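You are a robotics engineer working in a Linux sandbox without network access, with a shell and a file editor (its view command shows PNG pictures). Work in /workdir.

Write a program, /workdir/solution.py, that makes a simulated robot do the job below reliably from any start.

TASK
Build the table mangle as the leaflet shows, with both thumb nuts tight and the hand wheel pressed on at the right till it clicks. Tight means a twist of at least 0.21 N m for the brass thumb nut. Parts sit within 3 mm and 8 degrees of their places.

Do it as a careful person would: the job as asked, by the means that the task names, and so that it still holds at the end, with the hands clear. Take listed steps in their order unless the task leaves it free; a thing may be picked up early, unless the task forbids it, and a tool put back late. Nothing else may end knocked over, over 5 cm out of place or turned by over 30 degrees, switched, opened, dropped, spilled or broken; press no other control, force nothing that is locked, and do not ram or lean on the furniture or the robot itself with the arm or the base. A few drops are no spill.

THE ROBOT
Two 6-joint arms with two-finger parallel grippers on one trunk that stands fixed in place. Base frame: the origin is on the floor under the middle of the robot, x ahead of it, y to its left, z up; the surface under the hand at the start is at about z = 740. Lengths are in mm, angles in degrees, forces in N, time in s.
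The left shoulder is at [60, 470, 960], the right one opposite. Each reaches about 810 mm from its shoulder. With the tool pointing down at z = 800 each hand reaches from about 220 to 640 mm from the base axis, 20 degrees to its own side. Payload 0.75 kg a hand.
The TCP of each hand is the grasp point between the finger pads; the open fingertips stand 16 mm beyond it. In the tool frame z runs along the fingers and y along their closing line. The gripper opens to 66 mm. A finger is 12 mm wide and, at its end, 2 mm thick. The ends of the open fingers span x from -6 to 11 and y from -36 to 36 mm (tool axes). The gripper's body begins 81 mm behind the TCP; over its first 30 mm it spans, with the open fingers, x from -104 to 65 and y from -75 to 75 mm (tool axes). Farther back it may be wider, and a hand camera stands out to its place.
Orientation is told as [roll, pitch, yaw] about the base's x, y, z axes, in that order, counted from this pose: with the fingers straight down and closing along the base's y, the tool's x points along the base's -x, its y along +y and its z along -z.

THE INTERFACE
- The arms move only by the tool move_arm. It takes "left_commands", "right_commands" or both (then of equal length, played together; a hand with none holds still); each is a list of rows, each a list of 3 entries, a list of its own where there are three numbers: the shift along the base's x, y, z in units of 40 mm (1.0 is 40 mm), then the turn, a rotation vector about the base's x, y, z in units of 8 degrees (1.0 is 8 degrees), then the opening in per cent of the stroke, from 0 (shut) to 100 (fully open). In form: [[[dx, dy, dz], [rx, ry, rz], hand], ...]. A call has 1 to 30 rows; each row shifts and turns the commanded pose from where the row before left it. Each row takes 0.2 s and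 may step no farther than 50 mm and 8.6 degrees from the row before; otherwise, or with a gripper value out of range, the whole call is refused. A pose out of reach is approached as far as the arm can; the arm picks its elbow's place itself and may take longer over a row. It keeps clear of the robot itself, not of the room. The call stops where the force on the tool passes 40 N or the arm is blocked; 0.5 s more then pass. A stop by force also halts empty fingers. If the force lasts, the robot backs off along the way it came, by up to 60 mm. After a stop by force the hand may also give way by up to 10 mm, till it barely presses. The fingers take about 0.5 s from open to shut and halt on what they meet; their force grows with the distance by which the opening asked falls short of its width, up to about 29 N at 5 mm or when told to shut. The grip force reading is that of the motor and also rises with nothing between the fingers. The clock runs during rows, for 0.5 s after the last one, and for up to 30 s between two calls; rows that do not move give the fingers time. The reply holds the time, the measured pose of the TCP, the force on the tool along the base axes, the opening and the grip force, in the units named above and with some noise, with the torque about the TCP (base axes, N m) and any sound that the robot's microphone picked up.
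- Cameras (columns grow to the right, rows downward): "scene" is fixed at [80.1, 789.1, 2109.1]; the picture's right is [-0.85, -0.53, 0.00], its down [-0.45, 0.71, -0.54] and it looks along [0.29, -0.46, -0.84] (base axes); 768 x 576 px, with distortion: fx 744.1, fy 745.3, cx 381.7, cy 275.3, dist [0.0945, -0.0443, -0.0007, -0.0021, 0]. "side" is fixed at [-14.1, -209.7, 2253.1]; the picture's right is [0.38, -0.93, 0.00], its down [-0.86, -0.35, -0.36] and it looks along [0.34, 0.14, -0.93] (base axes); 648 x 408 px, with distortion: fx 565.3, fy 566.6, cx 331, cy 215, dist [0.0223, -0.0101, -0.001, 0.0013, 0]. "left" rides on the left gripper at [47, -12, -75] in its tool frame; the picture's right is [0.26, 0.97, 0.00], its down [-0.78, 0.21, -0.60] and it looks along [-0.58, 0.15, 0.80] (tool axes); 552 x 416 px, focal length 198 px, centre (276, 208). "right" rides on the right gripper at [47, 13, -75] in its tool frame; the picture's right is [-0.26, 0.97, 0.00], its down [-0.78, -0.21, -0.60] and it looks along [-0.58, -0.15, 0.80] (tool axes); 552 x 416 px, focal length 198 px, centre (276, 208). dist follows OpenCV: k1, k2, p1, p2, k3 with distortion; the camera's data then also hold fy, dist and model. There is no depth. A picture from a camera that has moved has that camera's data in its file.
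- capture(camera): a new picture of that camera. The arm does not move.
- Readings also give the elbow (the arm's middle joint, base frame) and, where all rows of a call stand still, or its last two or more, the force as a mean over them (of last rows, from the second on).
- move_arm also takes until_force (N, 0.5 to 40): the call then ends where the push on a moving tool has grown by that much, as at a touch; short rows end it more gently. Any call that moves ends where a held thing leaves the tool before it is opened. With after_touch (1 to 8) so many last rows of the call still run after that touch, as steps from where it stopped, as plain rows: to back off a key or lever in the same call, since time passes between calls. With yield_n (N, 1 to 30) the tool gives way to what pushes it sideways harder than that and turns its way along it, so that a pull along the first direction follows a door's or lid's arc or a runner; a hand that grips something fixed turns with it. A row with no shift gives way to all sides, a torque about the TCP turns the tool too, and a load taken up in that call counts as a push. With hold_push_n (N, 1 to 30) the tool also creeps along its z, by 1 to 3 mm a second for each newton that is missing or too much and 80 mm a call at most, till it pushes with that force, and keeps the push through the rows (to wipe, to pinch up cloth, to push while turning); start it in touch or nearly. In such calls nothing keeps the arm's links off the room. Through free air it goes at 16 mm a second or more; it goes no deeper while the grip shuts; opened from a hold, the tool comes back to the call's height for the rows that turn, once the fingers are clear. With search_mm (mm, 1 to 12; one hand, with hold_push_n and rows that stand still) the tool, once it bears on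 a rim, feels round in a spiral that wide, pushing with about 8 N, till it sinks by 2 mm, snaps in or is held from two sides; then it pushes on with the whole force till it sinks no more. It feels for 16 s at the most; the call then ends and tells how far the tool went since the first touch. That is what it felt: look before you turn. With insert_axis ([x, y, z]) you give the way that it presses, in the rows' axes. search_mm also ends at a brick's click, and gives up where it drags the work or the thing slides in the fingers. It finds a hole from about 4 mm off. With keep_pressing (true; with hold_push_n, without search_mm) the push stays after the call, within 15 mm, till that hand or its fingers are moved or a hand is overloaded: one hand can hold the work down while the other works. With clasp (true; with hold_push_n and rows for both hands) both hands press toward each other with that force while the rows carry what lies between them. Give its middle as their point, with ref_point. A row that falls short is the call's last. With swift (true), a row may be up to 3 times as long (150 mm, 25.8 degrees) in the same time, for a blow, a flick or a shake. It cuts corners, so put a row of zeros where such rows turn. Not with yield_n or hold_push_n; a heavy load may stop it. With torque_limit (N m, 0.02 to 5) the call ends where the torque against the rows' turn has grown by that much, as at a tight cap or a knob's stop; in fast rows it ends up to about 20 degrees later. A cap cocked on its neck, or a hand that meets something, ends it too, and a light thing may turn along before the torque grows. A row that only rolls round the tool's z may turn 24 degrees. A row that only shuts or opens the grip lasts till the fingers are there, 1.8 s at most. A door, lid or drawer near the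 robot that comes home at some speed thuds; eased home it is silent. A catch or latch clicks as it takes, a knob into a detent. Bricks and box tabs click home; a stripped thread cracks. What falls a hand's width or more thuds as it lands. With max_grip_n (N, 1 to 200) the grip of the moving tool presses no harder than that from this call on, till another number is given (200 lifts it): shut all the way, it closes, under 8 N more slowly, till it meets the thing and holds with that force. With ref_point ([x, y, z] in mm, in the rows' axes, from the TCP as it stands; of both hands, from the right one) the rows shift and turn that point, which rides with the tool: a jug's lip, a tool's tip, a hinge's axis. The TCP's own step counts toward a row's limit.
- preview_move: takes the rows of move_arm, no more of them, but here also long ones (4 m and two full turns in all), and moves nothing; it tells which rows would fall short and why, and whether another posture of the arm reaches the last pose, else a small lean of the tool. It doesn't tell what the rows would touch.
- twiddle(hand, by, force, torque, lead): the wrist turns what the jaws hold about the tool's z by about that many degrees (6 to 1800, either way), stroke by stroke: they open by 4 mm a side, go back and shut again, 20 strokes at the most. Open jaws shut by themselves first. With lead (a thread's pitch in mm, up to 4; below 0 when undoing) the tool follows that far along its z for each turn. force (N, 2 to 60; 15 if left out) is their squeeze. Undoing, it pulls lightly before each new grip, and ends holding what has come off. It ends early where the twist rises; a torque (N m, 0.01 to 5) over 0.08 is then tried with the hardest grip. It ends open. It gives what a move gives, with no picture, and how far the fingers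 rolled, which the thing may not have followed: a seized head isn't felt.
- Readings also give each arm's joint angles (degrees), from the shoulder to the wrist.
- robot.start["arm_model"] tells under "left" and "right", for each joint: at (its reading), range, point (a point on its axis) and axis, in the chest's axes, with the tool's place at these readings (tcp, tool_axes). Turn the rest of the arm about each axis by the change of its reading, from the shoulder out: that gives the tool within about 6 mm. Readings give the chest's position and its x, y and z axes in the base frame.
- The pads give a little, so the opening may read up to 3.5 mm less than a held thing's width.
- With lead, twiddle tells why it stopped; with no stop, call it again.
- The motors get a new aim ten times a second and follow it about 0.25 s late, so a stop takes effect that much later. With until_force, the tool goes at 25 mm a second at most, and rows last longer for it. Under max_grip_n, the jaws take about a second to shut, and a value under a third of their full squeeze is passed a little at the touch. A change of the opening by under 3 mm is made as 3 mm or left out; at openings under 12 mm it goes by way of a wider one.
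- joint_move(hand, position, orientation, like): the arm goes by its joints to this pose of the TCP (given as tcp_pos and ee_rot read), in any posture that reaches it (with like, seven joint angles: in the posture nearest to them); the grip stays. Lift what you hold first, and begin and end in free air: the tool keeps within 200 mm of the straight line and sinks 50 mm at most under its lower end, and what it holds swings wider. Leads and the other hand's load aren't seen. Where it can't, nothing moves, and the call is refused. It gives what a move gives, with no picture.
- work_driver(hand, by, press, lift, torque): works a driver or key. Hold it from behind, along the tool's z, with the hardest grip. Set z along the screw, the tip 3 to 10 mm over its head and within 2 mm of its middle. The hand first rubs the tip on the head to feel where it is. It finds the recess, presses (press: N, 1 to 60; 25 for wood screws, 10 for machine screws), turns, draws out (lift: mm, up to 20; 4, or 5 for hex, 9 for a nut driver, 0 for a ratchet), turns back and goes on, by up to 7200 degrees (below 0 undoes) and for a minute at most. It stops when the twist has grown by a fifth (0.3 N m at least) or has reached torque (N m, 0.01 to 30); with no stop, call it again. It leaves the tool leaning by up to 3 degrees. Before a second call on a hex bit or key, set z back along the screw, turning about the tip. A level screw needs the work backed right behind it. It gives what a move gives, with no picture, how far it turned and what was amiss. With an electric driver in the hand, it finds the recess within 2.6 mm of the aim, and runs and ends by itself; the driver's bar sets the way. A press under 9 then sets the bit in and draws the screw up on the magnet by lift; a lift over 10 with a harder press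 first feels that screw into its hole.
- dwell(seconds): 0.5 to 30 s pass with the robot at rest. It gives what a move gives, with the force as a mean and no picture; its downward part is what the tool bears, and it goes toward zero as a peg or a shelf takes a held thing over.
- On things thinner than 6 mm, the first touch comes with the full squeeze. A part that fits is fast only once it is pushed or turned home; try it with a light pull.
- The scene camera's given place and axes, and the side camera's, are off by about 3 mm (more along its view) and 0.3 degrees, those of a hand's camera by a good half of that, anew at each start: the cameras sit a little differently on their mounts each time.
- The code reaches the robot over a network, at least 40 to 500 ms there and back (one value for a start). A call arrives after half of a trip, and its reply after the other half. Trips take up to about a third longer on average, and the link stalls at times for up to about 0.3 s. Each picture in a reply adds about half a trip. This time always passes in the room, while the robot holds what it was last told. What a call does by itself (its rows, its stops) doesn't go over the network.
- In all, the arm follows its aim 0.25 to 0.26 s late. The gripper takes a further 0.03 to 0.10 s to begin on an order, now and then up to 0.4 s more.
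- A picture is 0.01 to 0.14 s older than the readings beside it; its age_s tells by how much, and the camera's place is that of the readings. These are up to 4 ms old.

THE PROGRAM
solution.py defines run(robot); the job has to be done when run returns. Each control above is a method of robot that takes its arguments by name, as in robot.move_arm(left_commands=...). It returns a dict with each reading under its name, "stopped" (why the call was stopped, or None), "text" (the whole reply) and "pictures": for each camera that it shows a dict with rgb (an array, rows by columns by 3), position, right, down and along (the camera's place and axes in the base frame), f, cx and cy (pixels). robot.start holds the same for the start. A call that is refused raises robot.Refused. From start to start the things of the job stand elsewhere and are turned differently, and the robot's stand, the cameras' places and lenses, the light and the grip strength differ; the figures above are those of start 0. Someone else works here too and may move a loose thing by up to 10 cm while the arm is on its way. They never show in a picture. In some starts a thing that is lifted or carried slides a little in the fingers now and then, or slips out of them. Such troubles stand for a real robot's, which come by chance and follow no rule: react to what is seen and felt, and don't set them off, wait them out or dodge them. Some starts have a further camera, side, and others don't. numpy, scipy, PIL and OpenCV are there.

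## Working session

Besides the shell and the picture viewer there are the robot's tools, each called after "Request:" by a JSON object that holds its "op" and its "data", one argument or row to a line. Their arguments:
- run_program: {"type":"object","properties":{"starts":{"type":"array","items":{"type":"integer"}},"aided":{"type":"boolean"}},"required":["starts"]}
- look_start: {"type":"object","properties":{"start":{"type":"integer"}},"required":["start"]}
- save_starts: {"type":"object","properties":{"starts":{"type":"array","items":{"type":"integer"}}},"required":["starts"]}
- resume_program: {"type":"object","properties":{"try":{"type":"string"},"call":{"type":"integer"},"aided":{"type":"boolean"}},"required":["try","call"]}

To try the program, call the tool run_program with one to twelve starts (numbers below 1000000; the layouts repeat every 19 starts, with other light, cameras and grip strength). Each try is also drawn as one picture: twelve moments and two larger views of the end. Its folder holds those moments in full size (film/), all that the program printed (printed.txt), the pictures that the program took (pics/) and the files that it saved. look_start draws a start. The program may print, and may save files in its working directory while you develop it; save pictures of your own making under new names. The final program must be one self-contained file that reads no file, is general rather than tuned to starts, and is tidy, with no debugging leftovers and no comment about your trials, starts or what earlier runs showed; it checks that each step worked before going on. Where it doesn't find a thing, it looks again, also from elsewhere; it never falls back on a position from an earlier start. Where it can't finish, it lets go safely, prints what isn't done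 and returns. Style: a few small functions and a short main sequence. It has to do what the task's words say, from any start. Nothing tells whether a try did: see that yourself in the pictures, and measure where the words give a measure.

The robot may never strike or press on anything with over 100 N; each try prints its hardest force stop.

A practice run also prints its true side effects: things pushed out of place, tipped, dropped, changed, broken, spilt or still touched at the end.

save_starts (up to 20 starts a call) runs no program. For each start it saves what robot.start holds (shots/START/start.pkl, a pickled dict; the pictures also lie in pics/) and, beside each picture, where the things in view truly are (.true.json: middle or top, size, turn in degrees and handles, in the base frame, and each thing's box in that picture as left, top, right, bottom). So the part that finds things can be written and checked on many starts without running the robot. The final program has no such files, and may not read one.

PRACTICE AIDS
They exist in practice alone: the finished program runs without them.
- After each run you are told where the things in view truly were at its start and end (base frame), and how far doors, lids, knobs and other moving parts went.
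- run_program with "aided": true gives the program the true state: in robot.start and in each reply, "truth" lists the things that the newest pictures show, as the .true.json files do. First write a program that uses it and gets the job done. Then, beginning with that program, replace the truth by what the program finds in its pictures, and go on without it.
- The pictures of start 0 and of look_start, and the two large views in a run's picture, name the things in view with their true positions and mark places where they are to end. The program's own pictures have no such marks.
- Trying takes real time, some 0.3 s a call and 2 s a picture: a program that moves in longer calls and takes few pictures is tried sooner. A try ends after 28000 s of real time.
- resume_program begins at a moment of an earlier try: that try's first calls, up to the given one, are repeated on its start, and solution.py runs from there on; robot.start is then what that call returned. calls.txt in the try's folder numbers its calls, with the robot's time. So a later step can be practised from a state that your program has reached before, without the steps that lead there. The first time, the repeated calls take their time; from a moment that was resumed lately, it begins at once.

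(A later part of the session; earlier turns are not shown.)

```bash
cd /workdir; for r in 014_start24 014_start26 014_start20 020_start20 023_start20 026_start20 027_start20; do echo $r $(stat -c '%y' runs/$r/solution.py | cut -c12-19) $(ls -tr runs/$r/pics | head -1 | xargs -I{} stat -c '%y' runs/$r/pics/{} | cut -c12-19) $(stat -c '%y' runs/$r/film.png | cut -c12-19) calls $(wc -l < runs/$r/calls.txt) pics $(ls runs/$r/pics/*.png | wc -l); done; ls runs/026_start20/pics | head -12; stat -c '%y %n' runs/026_start20/snap*
```

```text
014_start24 21:53:51 00:00:00 00:00:00 calls 150 pics 66
014_start26 21:53:53 00:00:00 00:00:00 calls 147 pics 66
014_start20 21:53:52 00:00:00 00:00:00 calls 147 pics 66
020_start20 23:43:34 00:00:00 00:00:00 calls 148 pics 36
023_start20 00:01:11 00:00:00 00:00:00 calls 305 pics 11
026_start20 00:27:34 00:00:00 00:00:00 calls 985 pics 63
027_start20 00:45:10 00:00:00 calls 461 pics 0
1005_left.json
1005_left.png
1008_left.json
1008_left.png
1024_left.json
1024_left.png
1027_left.json
1027_left.png
1040_left.json
1040_left.png
1042_left.json
1042_left.png
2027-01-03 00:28:30.429676544 +0000 runs/026_start20/snap_3.pkl
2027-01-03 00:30:06.377821985 +0000 runs/026_start20/snap_4.pkl
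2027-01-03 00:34:25.508991689 +0000 runs/026_start20/snap_5.pkl
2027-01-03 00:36:20.144995879 +0000 runs/026_start20/snap_6.pkl
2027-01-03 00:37:14.263093031 +0000 runs/026_start20/snap_7.pkl
ls: cannot access 'runs/027_start20/pics': No such file or directory
ls: cannot access 'runs/027_start20/pics/*.png': No such file or directory
```

```bash
cd /workdir; ls; ls src w runs; wc -l src/*.py; cat src/a_geo.py src/b_kin.py src/c_shape.py
```

```text
__pycache__
dev0.py
pics
runs
shots
solution.py
src
start0
w
runs:
002_start2
003_start2
004_start2
005_start2
006_start2
007_start2
008_start2
009_start2
010_start2
011_start2
012_start2
013_start2
014_start20
014_start24
014_start26
015_start20
016_start20
017_start20
018_start20
019_start20
020_start20
021_start20
022_start20
023_start20
024_start20
025_start20
026_start20
027_start20

src:
a_geo.py
b_kin.py
c_shape.py
d_models.py
e_vision.py
f_arm.py
g_parts.py
h_cell.py
i_plan.py
j_find.py
k_hand.py
m_job.py

w:
P.py
S.py
__pycache__
allframes.py
an1.py
build.py
c.png
c2.png
cal1.pkl
cal1.py
cal2.py
carve.py
col.pkl
col.py
cur.py
d1.py
d2.py
d3.py
d4.py
d5.py
dims.py
ds.py
ed.py
fake.py
ff.pkl
ff2.pkl
ff2.py
ff3.pkl
ff3.py
fitframe.py
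fm_l.png
fm_r.png
frames.pkl
geo.py
go.sh
hooks.py
job.py
kc.py
kfit.py
kin.py
layouts.pkl
layouts.py
lib.py
m0.png
m1.png
m2.png
m3.png
o1.txt
o2.txt
out.sh
p_drive.py
p_path.py
p_search.py
p_views.py
pl.py
recal.py
refit.py
round.py
round2.py
rp.py
simctl.py
sp.py
sp2.py
t1.py
t2.py
t3.py
t4.py
t5.py
tab.py
tour.py
vox.npy
   65 src/a_geo.py
   70 src/b_kin.py
  121 src/c_shape.py
   61 src/d_models.py
  258 src/e_vision.py
  179 src/f_arm.py
  102 src/g_parts.py
  228 src/h_cell.py
  177 src/i_plan.py
   79 src/j_find.py
  214 src/k_hand.py
   24 src/m_job.py
 1578 total
"""Builds the table mangle with two arms, guided by the hand cameras.

Lengths are in mm and angles in degrees; a pose is a 4 x 4 matrix in the base frame.
"""
import collections
import itertools

import cv2
import numpy as np
from numpy.linalg import inv, norm
from scipy.optimize import least_squares
from scipy.spatial import ConvexHull
from scipy.spatial.transform import Rotation


class Trouble(Exception):
    """A step did not work out."""


# ---------------------------------------------------------------- poses

X, Y, Z = 0, 1, 2


def turn(axis, degrees):
    """Rotation(s) about a coordinate axis."""
    a = np.radians(degrees)
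    i, j = (axis + 1) % 3, (axis + 2) % 3
    T = np.tile(np.eye(4), np.shape(a) + (1, 1))
    T[..., i, i] = T[..., j, j] = np.cos(a)
    T[..., j, i], T[..., i, j] = np.sin(a), -np.sin(a)
    return T


def shift(x=0, y=0, z=0):
    T = np.eye(4)
    T[:3, 3] = x, y, z
    return T


def carry(T, points):
    """The points as seen from outside the pose(s) T."""
    return points @ np.swapaxes(T[..., :3, :3], -1, -2) + T[..., None, :3, 3]


def pose_of(step):
    """Pose(s) from a shift and a rotation vector."""
    T = np.tile(np.eye(4), step.shape[:-1] + (1, 1))
    T[..., :3, 3], T[..., :3, :3] = step[..., :3], Rotation.from_rotvec(step[..., 3:], degrees=True).as_matrix()
    return T


def step_between(A, B):
    """Shift and rotation vector, in base axes, that lead from pose(s) A to B."""
    spin = Rotation.from_matrix(B[..., :3, :3] @ np.swapaxes(A[..., :3, :3], -1, -2))
    return np.concatenate([B[..., :3, 3] - A[..., :3, 3], spin.as_rotvec(degrees=True)], -1)


def stepped(T, step):
    """Pose T after a shift and a turn about its own origin, both in base axes."""
    return shift(*T[:3, 3]) @ pose_of(step) @ shift(*-T[:3, 3]) @ T


def unit(v):
    return v / np.maximum(norm(v, axis=-1, keepdims=True), 1e-9)
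# ---------------------------------------------------------------- kinematics

SIDE = {'left': -1, 'right': 1}
UPPER_ARM, FOREARM, HAND_LENGTH = (60, 0, 300), 300, 199.7


def shoulder(hand):
    return np.array([60, -470 * SIDE[hand], 960.0])


def links(hand, q):
    """Poses of upper arm, forearm, wrist and tool for joint angles q."""
    s, q = SIDE[hand], np.moveaxis(np.asarray(q, float), -1, 0)
    upper = shift(*shoulder(hand)) @ turn(Z, s * q[0]) @ turn(Y, q[1])
    fore = upper @ shift(*UPPER_ARM) @ turn(Y, q[2])
    wrist = fore @ shift(z=FOREARM) @ turn(Z, s * q[3]) @ turn(Y, q[4])
    return upper, fore, wrist, wrist @ turn(Z, s * q[5]) @ shift(z=HAND_LENGTH)


def forward(hand, q):
    return links(hand, q)[3]


def inverse(hand, T, bend):
    """Joint angles for tool pose(s) T, the wrist bent by the sign of bend; NaN if out of reach."""
    s, a, b = SIDE[hand], norm(UPPER_ARM), FOREARM
    w = T[..., :3, 3] - HAND_LENGTH * T[..., :3, 2] - shoulder(hand)
    d, crook = norm(w, axis=-1), np.arctan2(UPPER_ARM[0], UPPER_ARM[2])
    with np.errstate(invalid='ignore'):
        elbow = np.arccos((d * d - a * a - b * b) / (2 * a * b)) + crook
        lift = np.arccos(w[..., 2] / d) - np.arccos((d * d + a * a - b * b) / (2 * a * d)) - crook
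    waist = np.arctan2(w[..., 1], w[..., 0])
    M = turn(Y, -np.degrees(lift + elbow)) @ turn(Z, -np.degrees(waist)) @ T
    k = np.where(np.asarray(bend) < 0, -1, 1)
    return np.degrees(np.stack([s * waist, lift, elbow,
                                s * np.arctan2(k * M[..., 1, 2], k * M[..., 0, 2]),
                                k * np.arccos(np.clip(M[..., 2, 2], -1, 1)),
                                s * np.arctan2(k * M[..., 2, 1], -k * M[..., 2, 0])], -1))


def jacobian(hand, q):
    """Tool step per degree of each joint (6 x 6)."""
    return step_between(forward(hand, q), forward(hand, q + 0.01 * np.eye(6))).T / 0.01


def stages(a, b):
    """Stops on the way between two rows of joint angles, close enough to leave no doubt of the posture.

    The wrist passes its straight position with the other joints at rest."""
    corners = [a, b]
    if a[4] * b[4] < 0:
        straight, bend = a + (b - a) * a[4] / (a[4] - b[4]), np.eye(6)[4] * 9 * np.sign(a[4])
        corners = [a, straight + bend, straight - bend, b]
    return [q for u, v in itertools.pairwise(corners)
            for q in np.linspace(u, v, int((abs(v - u) / [45, 30, 45, 55, 55, 100]).max()) + 2)[1:]]


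def fill_in(stops, spacing):
    """Rows of joint angles along the stops, such that the hand moves by about spacing mm a row."""
    levers = np.radians([800, 800, 500, 250, 250, 120])
    return np.vstack([stops[0], *[np.linspace(a, b, int(norm((b - a) * levers) / spacing) + 2)[1:]
                                  for a, b in itertools.pairwise(stops)]])


def leeway(q):
    """Degrees left to the nearest joint limit or singular posture; negative if there are none."""
    q = np.moveaxis(q, -1, 0)
    room = [110 - abs(q[0]), 68 - q[1], q[1] + 60, q[2] - 18, 160 - q[2], 168 - abs(q[3]),
            abs(q[4]) - 10, 116 - q[4], q[4] + 98, 168 - abs(q[5])]
    return np.nan_to_num(np.min(room, axis=0), nan=-99)
# ---------------------------------------------------------------- shapes


def box(x0, x1, y0, y1, z0, z1):
    return np.array(list(itertools.product((x0, x1), (y0, y1), (z0, z1))), float)


def rod(radius, z0, z1, x=0, y=0, tip=None, sides=20):
    """Upright cylinder, or cone that narrows to the radius tip."""
    a = np.linspace(0, 2 * np.pi, sides, endpoint=False)
    ring = np.c_[np.cos(a), np.sin(a), 0 * a] * (1 + 3.3 / sides ** 2)
    return np.vstack([ring * radius + [x, y, z0], ring * (tip or radius) + [x, y, z1]])


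def axle(radius, y0, y1, tip=None):
    return rod(radius, y0, y1, tip=tip)[:, [0, 2, 1]]


def mirrored(points, axis):
    return [points, points * np.where(np.arange(3) == axis, -1, 1)]


class Shape:
    """Convex solids, each with a colour, their edges rounded. A 'hole' only adds its rim to the outline."""

    def __init__(self, rounding=0, **colours):
        solids = [(ConvexHull(p), colour) for colour, group in colours.items() for p in group]
        edges = [(*edge, colour) for hull, colour in solids for edge in self.edges_of(hull)]
        self.points, self.along, self.face_a, self.face_b, self.edge_colour = map(np.array, zip(*edges))
        bluntness = (self.face_a * self.face_b).sum(1, keepdims=True)
        self.sharp = bluntness[:, 0] < 0.85
        self.rounding = rounding * (self.sharp & (self.edge_colour != 'hole'))[:, None]
        self.cores = self.points - self.rounding * (self.face_a + self.face_b) / (1 + bluntness)
        self.hulls, names = zip(*[s for s in solids if s[1] != 'hole'])
        self.colours = np.array(names + ('',))
        planes = [np.unique(hull.equations.round(4), axis=0) for hull in self.hulls]
        self.planes = np.array([np.resize(p, (max(map(len, planes)), 4)) for p in planes])
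        self.plane_counts = [len(p) for p in planes]
        self.low = np.array([hull.min_bound for hull in self.hulls])
        self.high = np.array([hull.max_bound for hull in self.hulls])
        self.corners = box(*np.c_[self.low.min(0), self.high.max(0)].ravel())
        self.middle = self.corners.mean(0)
        self.radius = norm(self.corners[0] - self.middle)
        self.skins = {}

    @staticmethod
    def edges_of(hull):
        """Samples along the edges: place, direction and the normals of both faces."""
        normals, spacing = hull.equations[:, :3], np.clip(hull.area ** 0.5 / 25, 2, 4)
        for f, (corners, neighbours) in enumerate(zip(hull.simplices, hull.neighbors)):
            for k, g in enumerate(neighbours):
                if g > f and normals[f] @ normals[g] < 0.9999:
                    a, b = hull.points[np.delete(corners, k)]
                    count = max(1, round(norm(b - a) / spacing))
                    for t in (np.arange(count) + 0.5) / count:
                        yield a + t * (b - a), unit(b - a), normals[f], normals[g]

    def skin(self, spacing):
        """Points all over the surface."""
        if spacing not in self.skins:
            cloud = [hull.points for hull in self.hulls] + [self.points[self.edge_colour != 'hole']]
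            for a, b, c in (hull.points[t] for hull in self.hulls for t in hull.simplices):
                u, v = np.meshgrid(*[np.linspace(0, 1, int(1.5 * norm(e - a) / spacing) + 2) for e in (b, c)])
                cloud.append(a + np.outer(u[u + v <= 1], b - a) + np.outer(v[u + v <= 1], c - a))
            cloud = np.vstack(cloud)
            self.skins[spacing] = cloud[np.unique(cloud // spacing, axis=0, return_index=True)[1]]
        return self.skins[spacing]

    def gap(self, points, far):
        """Distance of the points from the shape, up to far; negative inside."""
        gap = np.full(len(points), float(far))
        near = np.flatnonzero(((points > self.corners[0] - far) & (points < self.corners[-1] + far)).all(1))
        for planes, count, low, high in zip(self.planes, self.plane_counts, self.low, self.high):
            i = near[((points[near] > low - far) & (points[near] < high + far)).all(1)]
            if len(i):
                gap[i] = np.minimum(gap[i], (points[i] @ planes[:count, :3].T + planes[:count, 3]).max(1))
        return gap

    def cast(self, eye, rays):
        """Where the rays first meet the shape: multiple of the ray, colour and normal."""
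        rays = np.where(abs(rays) < 1e-9, 1e-9, rays)
        a, b = (self.low - eye) / rays[:, None], (self.high - eye) / rays[:, None]
        ray, solid = np.nonzero(np.maximum(np.minimum(a, b).max(2), 0) < np.maximum(a, b).min(2))
        planes = self.planes[solid]
        slope = np.einsum('npk,nk->np', planes[..., :3], rays[ray]) + 1e-12
        t = -(planes[..., :3] @ eye + planes[..., 3]) / slope
        entries = np.where(slope < 0, t, -np.inf)
        entry = entries.max(1, initial=-np.inf)
        hit = np.flatnonzero((entry > 0) & (entry < np.where(slope > 0, t, np.inf).min(1, initial=np.inf)))
        hit = hit[np.argsort(-entry[hit])]
        depth, which, normal = np.full(len(rays), np.inf), np.full(len(rays), -1), np.zeros_like(rays)
        depth[ray[hit]], which[ray[hit]] = entry[hit], solid[hit]
        normal[ray[hit]] = planes[hit, entries[hit].argmax(1), :3]
        return depth, self.colours[which], normal


class Body:
    """A shape at a pose."""

    def __init__(self, shape, pose=None):
        self.shape, self.pose = shape, pose

    def middle(self):
        return carry(self.pose, self.shape.middle[None])[0]

    def cast(self, eye, rays):
        return self.shape.cast(carry(inv(self.pose), eye[None])[0], rays @ self.pose[:3, :3])


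def gaps(shape, poses, bodies, spacing=5, far=20):
    """Least distance, up to far, between the shape at each of the poses and the bodies."""
    least = np.full(len(poses), float(far))
    for body in bodies:
        T = inv(body.pose) @ poses
        corners = carry(T, shape.corners)
        near = np.flatnonzero(((corners.max(1) > body.shape.corners[0] - far)
                               & (corners.min(1) < body.shape.corners[-1] + far)).all(1))
        if len(near):
            points = carry(T[near], shape.skin(spacing)).reshape(-1, 3)
            least[near] = np.minimum(least[near], body.shape.gap(points, far).reshape(len(near), -1).min(1))
    return least
```

```bash
cd /workdir; cat src/d_models.py src/e_vision.py
```

```text
# ---------------------------------------------------------------- the robot and the things

# A finger's y counts outward from its pad.
FINGER = Shape(hand=[np.vstack([box(-2.5, 8, 0, 2.5, 16, 16), box(-6, 11.5, 1, 8, 0, 0),
                                box(-22, 19, 4.5, 23, -40, -40)]),
                     box(-25, 22, 5, 27, -74, -40), axle(13, 5, 26) + [18, 0, -52]])
PALM = {hand: Shape(hand=[box(-26, 26, -76, 76, -105, -73), box(-39, 39, -45, 45, -140, -73),
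                          box(38, 66, 12 * s - 12, 12 * s + 12, -96, -72),
                          box(-113, -39, -28, 28, -140, -95), box(-38, 38, -38, 38, -235, -140)])
        for hand, s in SIDE.items()}
UPPER_LINK = Shape(hand=[box(-45, 45, -50, 50, -40, 340), box(0, 100, -50, 50, 260, 340)])
FORE_LINK = Shape(hand=[box(-38, 38, -42, 42, -40, 320)])
PLATFORM = Body(Shape(hand=[box(-300, 185, -700, 700, 0, 840)]), np.eye(4))
TABLE = Shape(table=[box(-272, 450, -700, 700, -100, 0)])


def finger_poses(tool, width):
    out = np.eye(4) + np.multiply.outer(width / 2, shift(y=1) - np.eye(4))
    return [tool @ out, tool @ np.diag([1., -1, 1, 1]) @ out]


def both_ways(points):
    return [piece for half in mirrored(points, X) for piece in mirrored(half, Y)]


def wall(a, b, inner_a, inner_b, height):
    return np.array([[*corner, z] for corner in (a, b, inner_a, inner_b) for z in (0, height)])


# The frame's origin lies on the table, midway between the slots; y runs along the rollers.
# Each part has the frame's axes as it sits in the mangle, but for the wheel, whose axis is z.
FRAME = Shape(1.5, green=[box(-69.7, 49.3, -124.6, 124.6, 1.3, 10.4), *mirrored(box(-26.4, 26.4, 87.2, 102.9, 10.4, 49.5), Y),
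                          *mirrored(box(-63.7, -26.4, 87.2, 102.9, 10.4, 66.6), Y),
                          *both_ways(box(12.6, 26.4, 87.2, 102.9, 49.5, 166.3))],
              steel=[*mirrored(rod(3.8, 66.6, 83.8, -52, 95, 2.5), Y),
                     rod(2.35, 166.3, 190.6, -19.5, 95), rod(2.35, 166.3, 190.6, 19.5, -95)])
LEAFLET = Shape(white=[carry(turn(Y, 33), box(0, 3, -214, 214, 0, 317))])
LEAFLET_ZONE = Shape(white=[np.vstack([box(95, 450, -620, 50, 0, 0), box(260, 450, -620, 50, 280, 280)])])
REST = Shape(wood=[box(-74, 74, -70, 70, 0, 8), *both_ways(box(17, 27, 52, 68, 8, 15)),
                   *both_ways(box(57.5, 67.5, 52, 68, 8, 15))])
PAN = Shape(tin=[box(-26, 26, -81, 81, 0, 2), *mirrored(box(27.5, 28.7, -78, 78, 0, 23.5), X),
                 *mirrored(box(-23, 23, 82.8, 84, 0, 23.5), Y),
                 *both_ways(wall((28.7, 78), (27, 82.3), (27.5, 78), (26.2, 81.5), 23.5)),
                 *both_ways(wall((23, 84), (27, 82.3), (23, 82.8), (26.2, 81.5), 23.5))])
BEARING = Shape(1, wood=[box(-11.9, 11.9, -8.75, 8.75, 0, 14.8), *mirrored(box(-17.8, 17.8, 8.75, 12.45, 0, 14.8), Y),
                         *mirrored(box(5.7, 11.9, -8.75, 8.75, 14.8, 26.7), X),
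                         *both_ways(box(5.7, 17.8, 8.75, 12.45, 14.8, 26.7))])
GREY_ROLLER = Shape(grey=[axle(20, -75, 75)], steel=[axle(4, -141, 111), *mirrored(axle(12.3, 75, 81, 4), Y)])
CREAM_ROLLER = Shape(brass=[*mirrored(axle(11.8, 75, 103), Y), *mirrored(axle(16.9, 75, 82), Y),
                            *mirrored(axle(16.9, 82, 85.8, 11.8), Y)], cream=[axle(20, -75.2, 75.2)])
BLOCK = Shape(1, black=[box(-11.9, 11.9, -8.8, 8.8, 0, 19.4), *mirrored(box(-17.9, 17.9, 8.8, 12.5, 5.7, 19.4), Y)],
              steel=[rod(3.85, 19.4, 25.5), rod(3.85, 25.5, 28.9, tip=2.6)])
BUFFER = Shape(0.5, red=[rod(10.9, 0, 24.4)], hole=[rod(4.5, 0, 24.4)])
BAR = Shape(1, green=[box(-28.1, 28.1, -111.9, 111.9, 0, 8.1), box(-7.3, 7.3, -46, 46, 8.1, 25)],
            hole=[rod(3.6, 0, 8.1, -19.5, 95), rod(3.6, 0, 8.1, 19.5, -95)])
NUT = Shape(1, brass=[rod(7.6, 0, 6.2), rod(13.1, 6.2, 17.5)], hole=[rod(3, 0, 17.5)])
BOARD = Shape(1, wood=[box(-21, 21, -110.2, 110.2, 0, 11.8)], hole=mirrored(rod(4.6, 0, 11.8, 0, 95), Y))
RIM = np.vstack([carry(turn(Z, a), box(37, 46.3, 0, 0, 0, 9.5)) for a in (0, 22.5)])
WHEEL = Shape(red=[rod(11.7, 0, 33.5), *carry(turn(Z, np.arange(16) * 22.5), RIM),
                   *carry(turn(Z, np.arange(4) * 90), box(11, 37.5, -2.7, 2.7, 1.9, 6.8))],
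              wood=[rod(5.3, 9.5, 32, 40.7)])
# ---------------------------------------------------------------- seeing

# Colours beside the table's: centre and spread of log(R/G), log(B/G) and log(G).
COLOURS = {'green': ((-0.52, -0.16, -1.0), (0.22, 0.2, 1.0)),
           'red': ((1.1, -0.13, -1.7), (0.5, 0.35, 1.5)),
           'wood': ((0.37, -0.46, -1.1), (0.19, 0.24, 1.3)),
           'brass': ((0.36, -1.22, -0.8), (0.38, 0.4, 1.3)),
           'black': ((-0.02, 0.1, -1.8), (0.15, 0.18, 0.75)),
           'grey': ((-0.05, 0.13, -0.9), (0.1, 0.09, 0.55)),
           'tin': ((0.0, 0.14, -0.6), (0.14, 0.08, 0.8))}


def sample(image, pixels):
    """Interpolated values at an array of pixel rows."""
    return cv2.remap(image, pixels.astype(np.float32), None, cv2.INTER_LINEAR, borderMode=cv2.BORDER_REPLICATE)


class Camera:
    """A hand camera at a pose of the tool, with the fingers before it."""

    def __init__(self, arm, tool):
        self.focal, self.centre, self.in_tool, self.width = arm.focal, arm.centre, arm.camera_in_tool(), arm.width
        self.pose = tool @ self.in_tool

    def tool(self):
        return self.pose @ inv(self.in_tool)

    def eye(self):
        return self.pose[:3, 3]

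    def pixels(self, points):
        local = carry(inv(self.pose), points)
        return self.focal * local[..., :2] / np.maximum(local[..., 2:], 1e-3) + self.centre

    def rays(self, pixels):
        """Rays of unit depth through the pixels."""
        return np.c_[(pixels - self.centre) / self.focal, np.ones(len(pixels))] @ self.pose[:3, :3].T

    def shows(self, points, others=()):
        """Which points lie in the picture, hidden neither by the hand nor by other bodies."""
        pixels = self.pixels(points)
        seen = (pixels > 4).all(1) & (pixels < 2 * self.centre - [5, 28]).all(1)
        for body in [Body(FINGER, T) for T in finger_poses(self.tool(), self.width)] + list(others):
            i = np.flatnonzero(seen)
            rays, to = points[i] - self.eye(), body.middle() - self.eye()
            i = i[norm(np.cross(unit(rays), to), axis=1) < body.shape.radius]
            if len(i):
                seen[i] = body.cast(self.eye(), points[i] - self.eye())[0] > 0.995
        return seen


def camera_pose(picture):
    T = shift(*picture['position'])
    T[:3, :3] = Rotation.from_matrix(np.transpose([picture[k] for k in ('right', 'down', 'along')])).as_matrix()
    return T


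class View(Camera):
    """A picture of a hand camera."""

    def __init__(self, arm, picture):
        super().__init__(arm, arm.tool())
        self.hand, self.q, self.rgb = arm.hand, arm.q, np.float32(picture['rgb'])
        self.as_read = inv(forward(self.hand, self.q)) @ camera_pose(picture)
        self.pose = arm.drift @ self.pose_with(arm.errors)
        self.tones, self.shares = None, {}

    def pose_with(self, errors):
        """The camera's pose, given the arm's errors: those of the joints, the camera's mount and the base."""
        return shift(*errors[12:]) @ forward(self.hand, self.q + errors[:6]) @ self.as_read @ pose_of(errors[6:12])

    def balance(self, table, usual):
        """Takes the table's colour in this picture as the measure for all colours."""
        spots = carry(table, np.array(list(itertools.product(range(-220, 160, 8), range(-450, 450, 8), [0]))))
        logs = np.log(cv2.GaussianBlur(self.rgb, (0, 0), 0.6) + 6)
        tones = np.dstack([logs[..., 0] - logs[..., 1], logs[..., 2] - logs[..., 1], logs[..., 1]])
        found = sample(tones, np.vstack([self.pixels(spots[self.shows(spots)]), self.centre])[None])[0]
        found = found[found[:, 2] > np.percentile(found[:, 2], 90) - 0.4]
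        level = np.median(found, axis=0) if len(found) > 100 else np.zeros(3)
        if usual is not None:
            level = np.r_[usual[:2], level[2] if abs(level - usual)[:2].max() < 0.05 and len(found) > 100 else usual[2]]
        self.tones = np.float32(tones - level)
        return level

    def share(self, colour):
        """How much each pixel looks like the colour, from 0 to 1."""
        if colour not in self.shares:
            centre, spread = np.float32(COLOURS[colour])
            self.shares[colour] = 1 / (1 + (((self.tones - centre) / spread) ** 2).sum(2) ** 3 / 8)
        return self.shares[colour]


def outline(view, body, others, reach):
    """Edge samples that the view should show: model points, pixels, outward normals, inner colours."""
    shape, eye = body.shape, view.eye()
    sight = carry(inv(body.pose), eye[None]) - shape.points
    a, b = (sight * shape.face_a).sum(1) > 0, (sight * shape.face_b).sum(1) > 0
    i = np.flatnonzero((a != b) | (a & b & shape.sharp))
    points = carry(body.pose, shape.points[i])
    depth = (points - eye) @ view.pose[:3, 2]
    keep = (depth > 20) & (body.cast(eye, points - eye)[0] > 1 - 0.4 / norm(points - eye, axis=1))
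    i, points, depth = i[keep], points[keep], depth[keep, None]
    pixels = view.pixels(points)
    normals = unit(view.pixels(points + shape.along[i] @ body.pose[:3, :3].T * 0.1) - pixels)[:, ::-1] * [1, -1]
    (t1, c1, n1), (t2, c2, n2) = (body.cast(eye, view.rays(pixels + s * normals)) for s in (1.2, -1.2))
    jump = abs(np.minimum(t1, 999) - np.minimum(t2, 999)) > 0.07 * depth[:, 0]
    keep = (c1 != c2) | jump | ((c1 != '') & ((n1 * n2).sum(1) < 0.85)) | (shape.edge_colour[i] == 'hole')
    normals[t1 < t2] *= -1
    inner = np.where(c1 == c2, '', np.where(t1 < t2, c1, c2))
    for s in (-min(reach, 3) - 1, 0, 2):
        keep[keep] = view.shows((eye + depth * view.rays(pixels + s * normals))[keep], others)
    i = i[keep]
    out, rim = unit(shape.face_a[i] + shape.face_b[i]), unit(np.cross(shape.along[i], sight[i]))
    out = np.where((a != b)[i, None], rim * np.sign((rim * out).sum(1, keepdims=True)), out)
    points = shape.cores[i] + shape.rounding[i] * out
    return points, view.pixels(carry(body.pose, points)), normals[keep], inner[keep]


def find_edges(view, pixels, normals, inner, reach):
    """Distance along each normal to the edge in the picture, and whether there is one.

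    Far-reaching searches go by the colour inside, near ones by any change."""
    steps = np.arange(-reach - 1, reach + 1.01, 0.5)
    lines = pixels[:, None] + steps[:, None] * normals[:, None]
    profile = sample(view.rgb, lines)
    strength = norm(profile[:, 2:] - profile[:, :-2], axis=2) / np.sqrt(4 * profile.mean((1, 2)) + 1)[:, None]
    if reach > 3:
        strength[inner == ''] = 0
        for colour in set(inner) & set(COLOURS):
            share = sample(view.share(colour), lines[inner == colour])
            strength[inner == colour] = 4 * (share[:, :-2] - share[:, 2:])
    steps = steps[1:-1]
    best = np.clip((strength * np.exp(-0.5 * (steps / reach) ** 2)).argmax(1), 1, len(steps) - 2)
    a, b, c = (strength[np.arange(len(best)), best + k] for k in (-1, 0, 1))
    offset = steps[best] + 0.25 * np.clip((a - c) / np.minimum(a - 2 * b + c, -1e-6), -2, 2)
    return offset, (b >= a) & (b >= c) & (b > 0.4)


class Fit:
    """Moves a body so that its edges meet those in the views.

    doubt tells how far it may be off in shift and turn, along the axes of the pose pivot."""

    def __init__(self, body, views, others, doubt, pivot, reaches=(3, 2, 2), step=np.zeros(6)):
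        self.pivot, self.step = pivot, step
        self.body = Body(body.shape, pivot @ pose_of(step) @ inv(pivot) @ body.pose)
        self.prior = self.weight = np.diag(1 / np.maximum(doubt, 1e-3) ** 2)
        self.expected, self.score = 0, 0
        for reach in reaches:
            matches = [m for m in (self.match(view, others, reach) for view in views) if m]
            for _ in range(3):
                self.improve(matches, reach)
                self.body.pose = self.pivot @ pose_of(self.step) @ inv(self.pivot) @ body.pose
            self.expected = sum(m[4] for m in matches)
            self.met = sum((abs(self.misses(*m[:4])) < 1).sum() for m in matches)
            self.score = self.met / (self.expected + 10)
        self.pose = self.body.pose

    def match(self, view, others, reach):
        points, pixels, normals, inner = outline(view, self.body, others, reach)
        if len(points) > 5:
            offset, found = find_edges(view, pixels, normals, inner, reach)
            return view, points[found], normals[found], (pixels + offset[:, None] * normals)[found], len(points)

    def misses(self, view, points, normals, targets):
        return ((targets - view.pixels(carry(self.body.pose, points))) * normals).sum(1)

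    def improve(self, matches, reach):
        """One robust Gauss-Newton step."""
        self.weight, pull = self.prior.copy(), -self.prior @ self.step
        for view, points, normals, targets, count in matches:
            miss, world = self.misses(view, points, normals, targets), carry(self.body.pose, points)
            local = carry(inv(view.pose), world)
            slope = np.c_[normals, -(normals * local[:, :2]).sum(1) / local[:, 2]] * view.focal / local[:, 2:]
            slope = slope @ view.pose[:3, :3].T @ self.pivot[:3, :3]
            J = np.c_[slope, np.radians(np.cross(carry(inv(self.pivot), world) - self.step[:3], slope))]
            w = 1 / (1 + (miss / (0.3 * reach)) ** 2) / (0.3 * reach) ** 2 / max(1, count / 40)
            self.weight += J.T @ (J * w[:, None])
            pull += J.T @ (miss * w)
        self.step = self.step + np.linalg.solve(self.weight, pull)


def best_fit(body, views, others, doubt, pivot):
    """Like Fit, but begun from the most promising of many trial steps."""
    random, starts = np.random.default_rng(0), [np.zeros(6)]
    outlines = [(view, *outline(view, body, others, 3)) for view in views]
    outlines = [(view, *(a[::len(a) // 120 + 1] for a in arrays)) for view, *arrays in outlines if len(arrays[0]) > 5]

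    def merit(steps):
        poses, total = pivot @ pose_of(steps) @ inv(pivot) @ body.pose, -0.004 * ((steps / doubt) ** 2).sum(1)
        for view, points, _, normals, inner in outlines:
            within, beyond = (view.pixels(carry(poses, points)) + s * normals for s in (-1.8, 1.8))
            fit = np.tanh(norm(np.sqrt(sample(view.rgb, within)) - np.sqrt(sample(view.rgb, beyond)), axis=2) / 2)
            for colour in set(inner) & set(COLOURS):
                a, b = (sample(view.share(colour), pixels[:, inner == colour]) for pixels in (within, beyond))
                fit[:, inner == colour] += 0.7 * (a - b) + 0.3 * a
            total += fit.mean(1) / len(outlines)
        return total

    steps = random.normal(size=(1500, 6)) * doubt
    steps = steps[np.argsort(-merit(steps))[:25]]
    for scale in (0.25, 0.1):
        trials = steps[:, None] + random.normal(size=(len(steps), 40, 6)) * doubt * scale
        merits = merit(trials.reshape(-1, 6)).reshape(len(steps), -1)
        steps = trials[np.arange(len(steps)), merits.argmax(1)][np.argsort(-merits.max(1))]
    for step in steps:
        if len(starts) < 4 and all(norm((step - start) / doubt) > 0.8 for start in starts[1:]):
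            starts.append(step)
    fits = [Fit(body, views, others, doubt, pivot, (3, 3, 2, 2), step) for step in starts]
    return max(fits, key=lambda fit: fit.score + 0.5 * merit(fit.step[None])[0])


def evidence(body, view, others):
    """How many more of the body's edges and colours the view shows than chance would."""
    _, pixels, normals, inner = outline(view, body, others, 2)
    if not len(pixels):
        return 0
    offset, found = find_edges(view, pixels, normals, inner, 2)
    shares = [sample(view.share(colour), (pixels - 1.2 * normals)[None, inner == colour])
              for colour in set(inner) & set(COLOURS)]
    return (found & (abs(offset) < 1.3)).sum() - 0.35 * len(pixels) + sum((share - 0.5).sum() for share in shares)


def plan_view(shape, rest):
    """Points on top of the resting shape that have its main colour, and points around it."""
    body, corners = Body(shape, rest), carry(rest, shape.corners)
    low, high = corners.min(0), corners.max(0)
    spacing, margin = np.prod((high - low)[:2]) ** 0.5 / 8, 0.3 * high[2] + 2
    axes = [np.arange(a - margin - spacing, b + margin + 2 * spacing, spacing) for a, b in zip(low[:2], high[:2])]
    grid = np.array(list(itertools.product(*[a - a.mean() + m for a, m in zip(axes, (low + high) / 2)], [0])))
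    eye = np.array([0, 0, 1e5])
    depth, colour, _ = body.cast(eye, grid - eye)
    distance = norm(grid[:, None] - grid[colour != ''], axis=2).min(1)
    inside = colour == shape.colours[0]
    ring = grid[(distance > margin + spacing / 2) & (distance <= margin + 1.5 * spacing)]
    return eye + depth[inside, None] * (grid[inside] - eye), ring + [0, 0, high[2] / 2]


def spot(view, shape, rest, area, others):
    """Poses on the table at which the resting shape would cover its colour best, with that measure."""
    share, (inside, ring) = view.share(shape.colours[0]), plan_view(shape, rest)
    anchor = inside[norm(inside - inside.mean(0), axis=1).argmin()]
    places = area(max(3, shape.radius / 14)) + [0, 0, anchor[2]]
    places = places[sample(share, view.pixels(places)) > 0.4]
    places = places[view.shows(places, others)]
    for body in others:
        places = places[body.shape.gap(carry(inv(body.pose), places), 10) > 6]
    if not len(places):
        return []
    turns = turn(Z, np.arange(0, 360, 15 if shape.radius < 70 else 7.5)) @ shift(*-anchor)
    scores = np.array([sample(share, view.pixels(places[:, None] + carry(T, inside))).mean(1)
                       - sample(share, view.pixels(places[:, None] + carry(T, ring))).mean(1) for T in turns])
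    found = []
    while len(found) < 3 and scores.max() > 0.25:
        k, i = np.unravel_index(scores.argmax(), scores.shape)
        found.append((scores[k, i], shift(*places[i]) @ turns[k] @ rest))
        scores[:, norm(places - places[i], axis=1) < shape.radius] = 0
    return found
```

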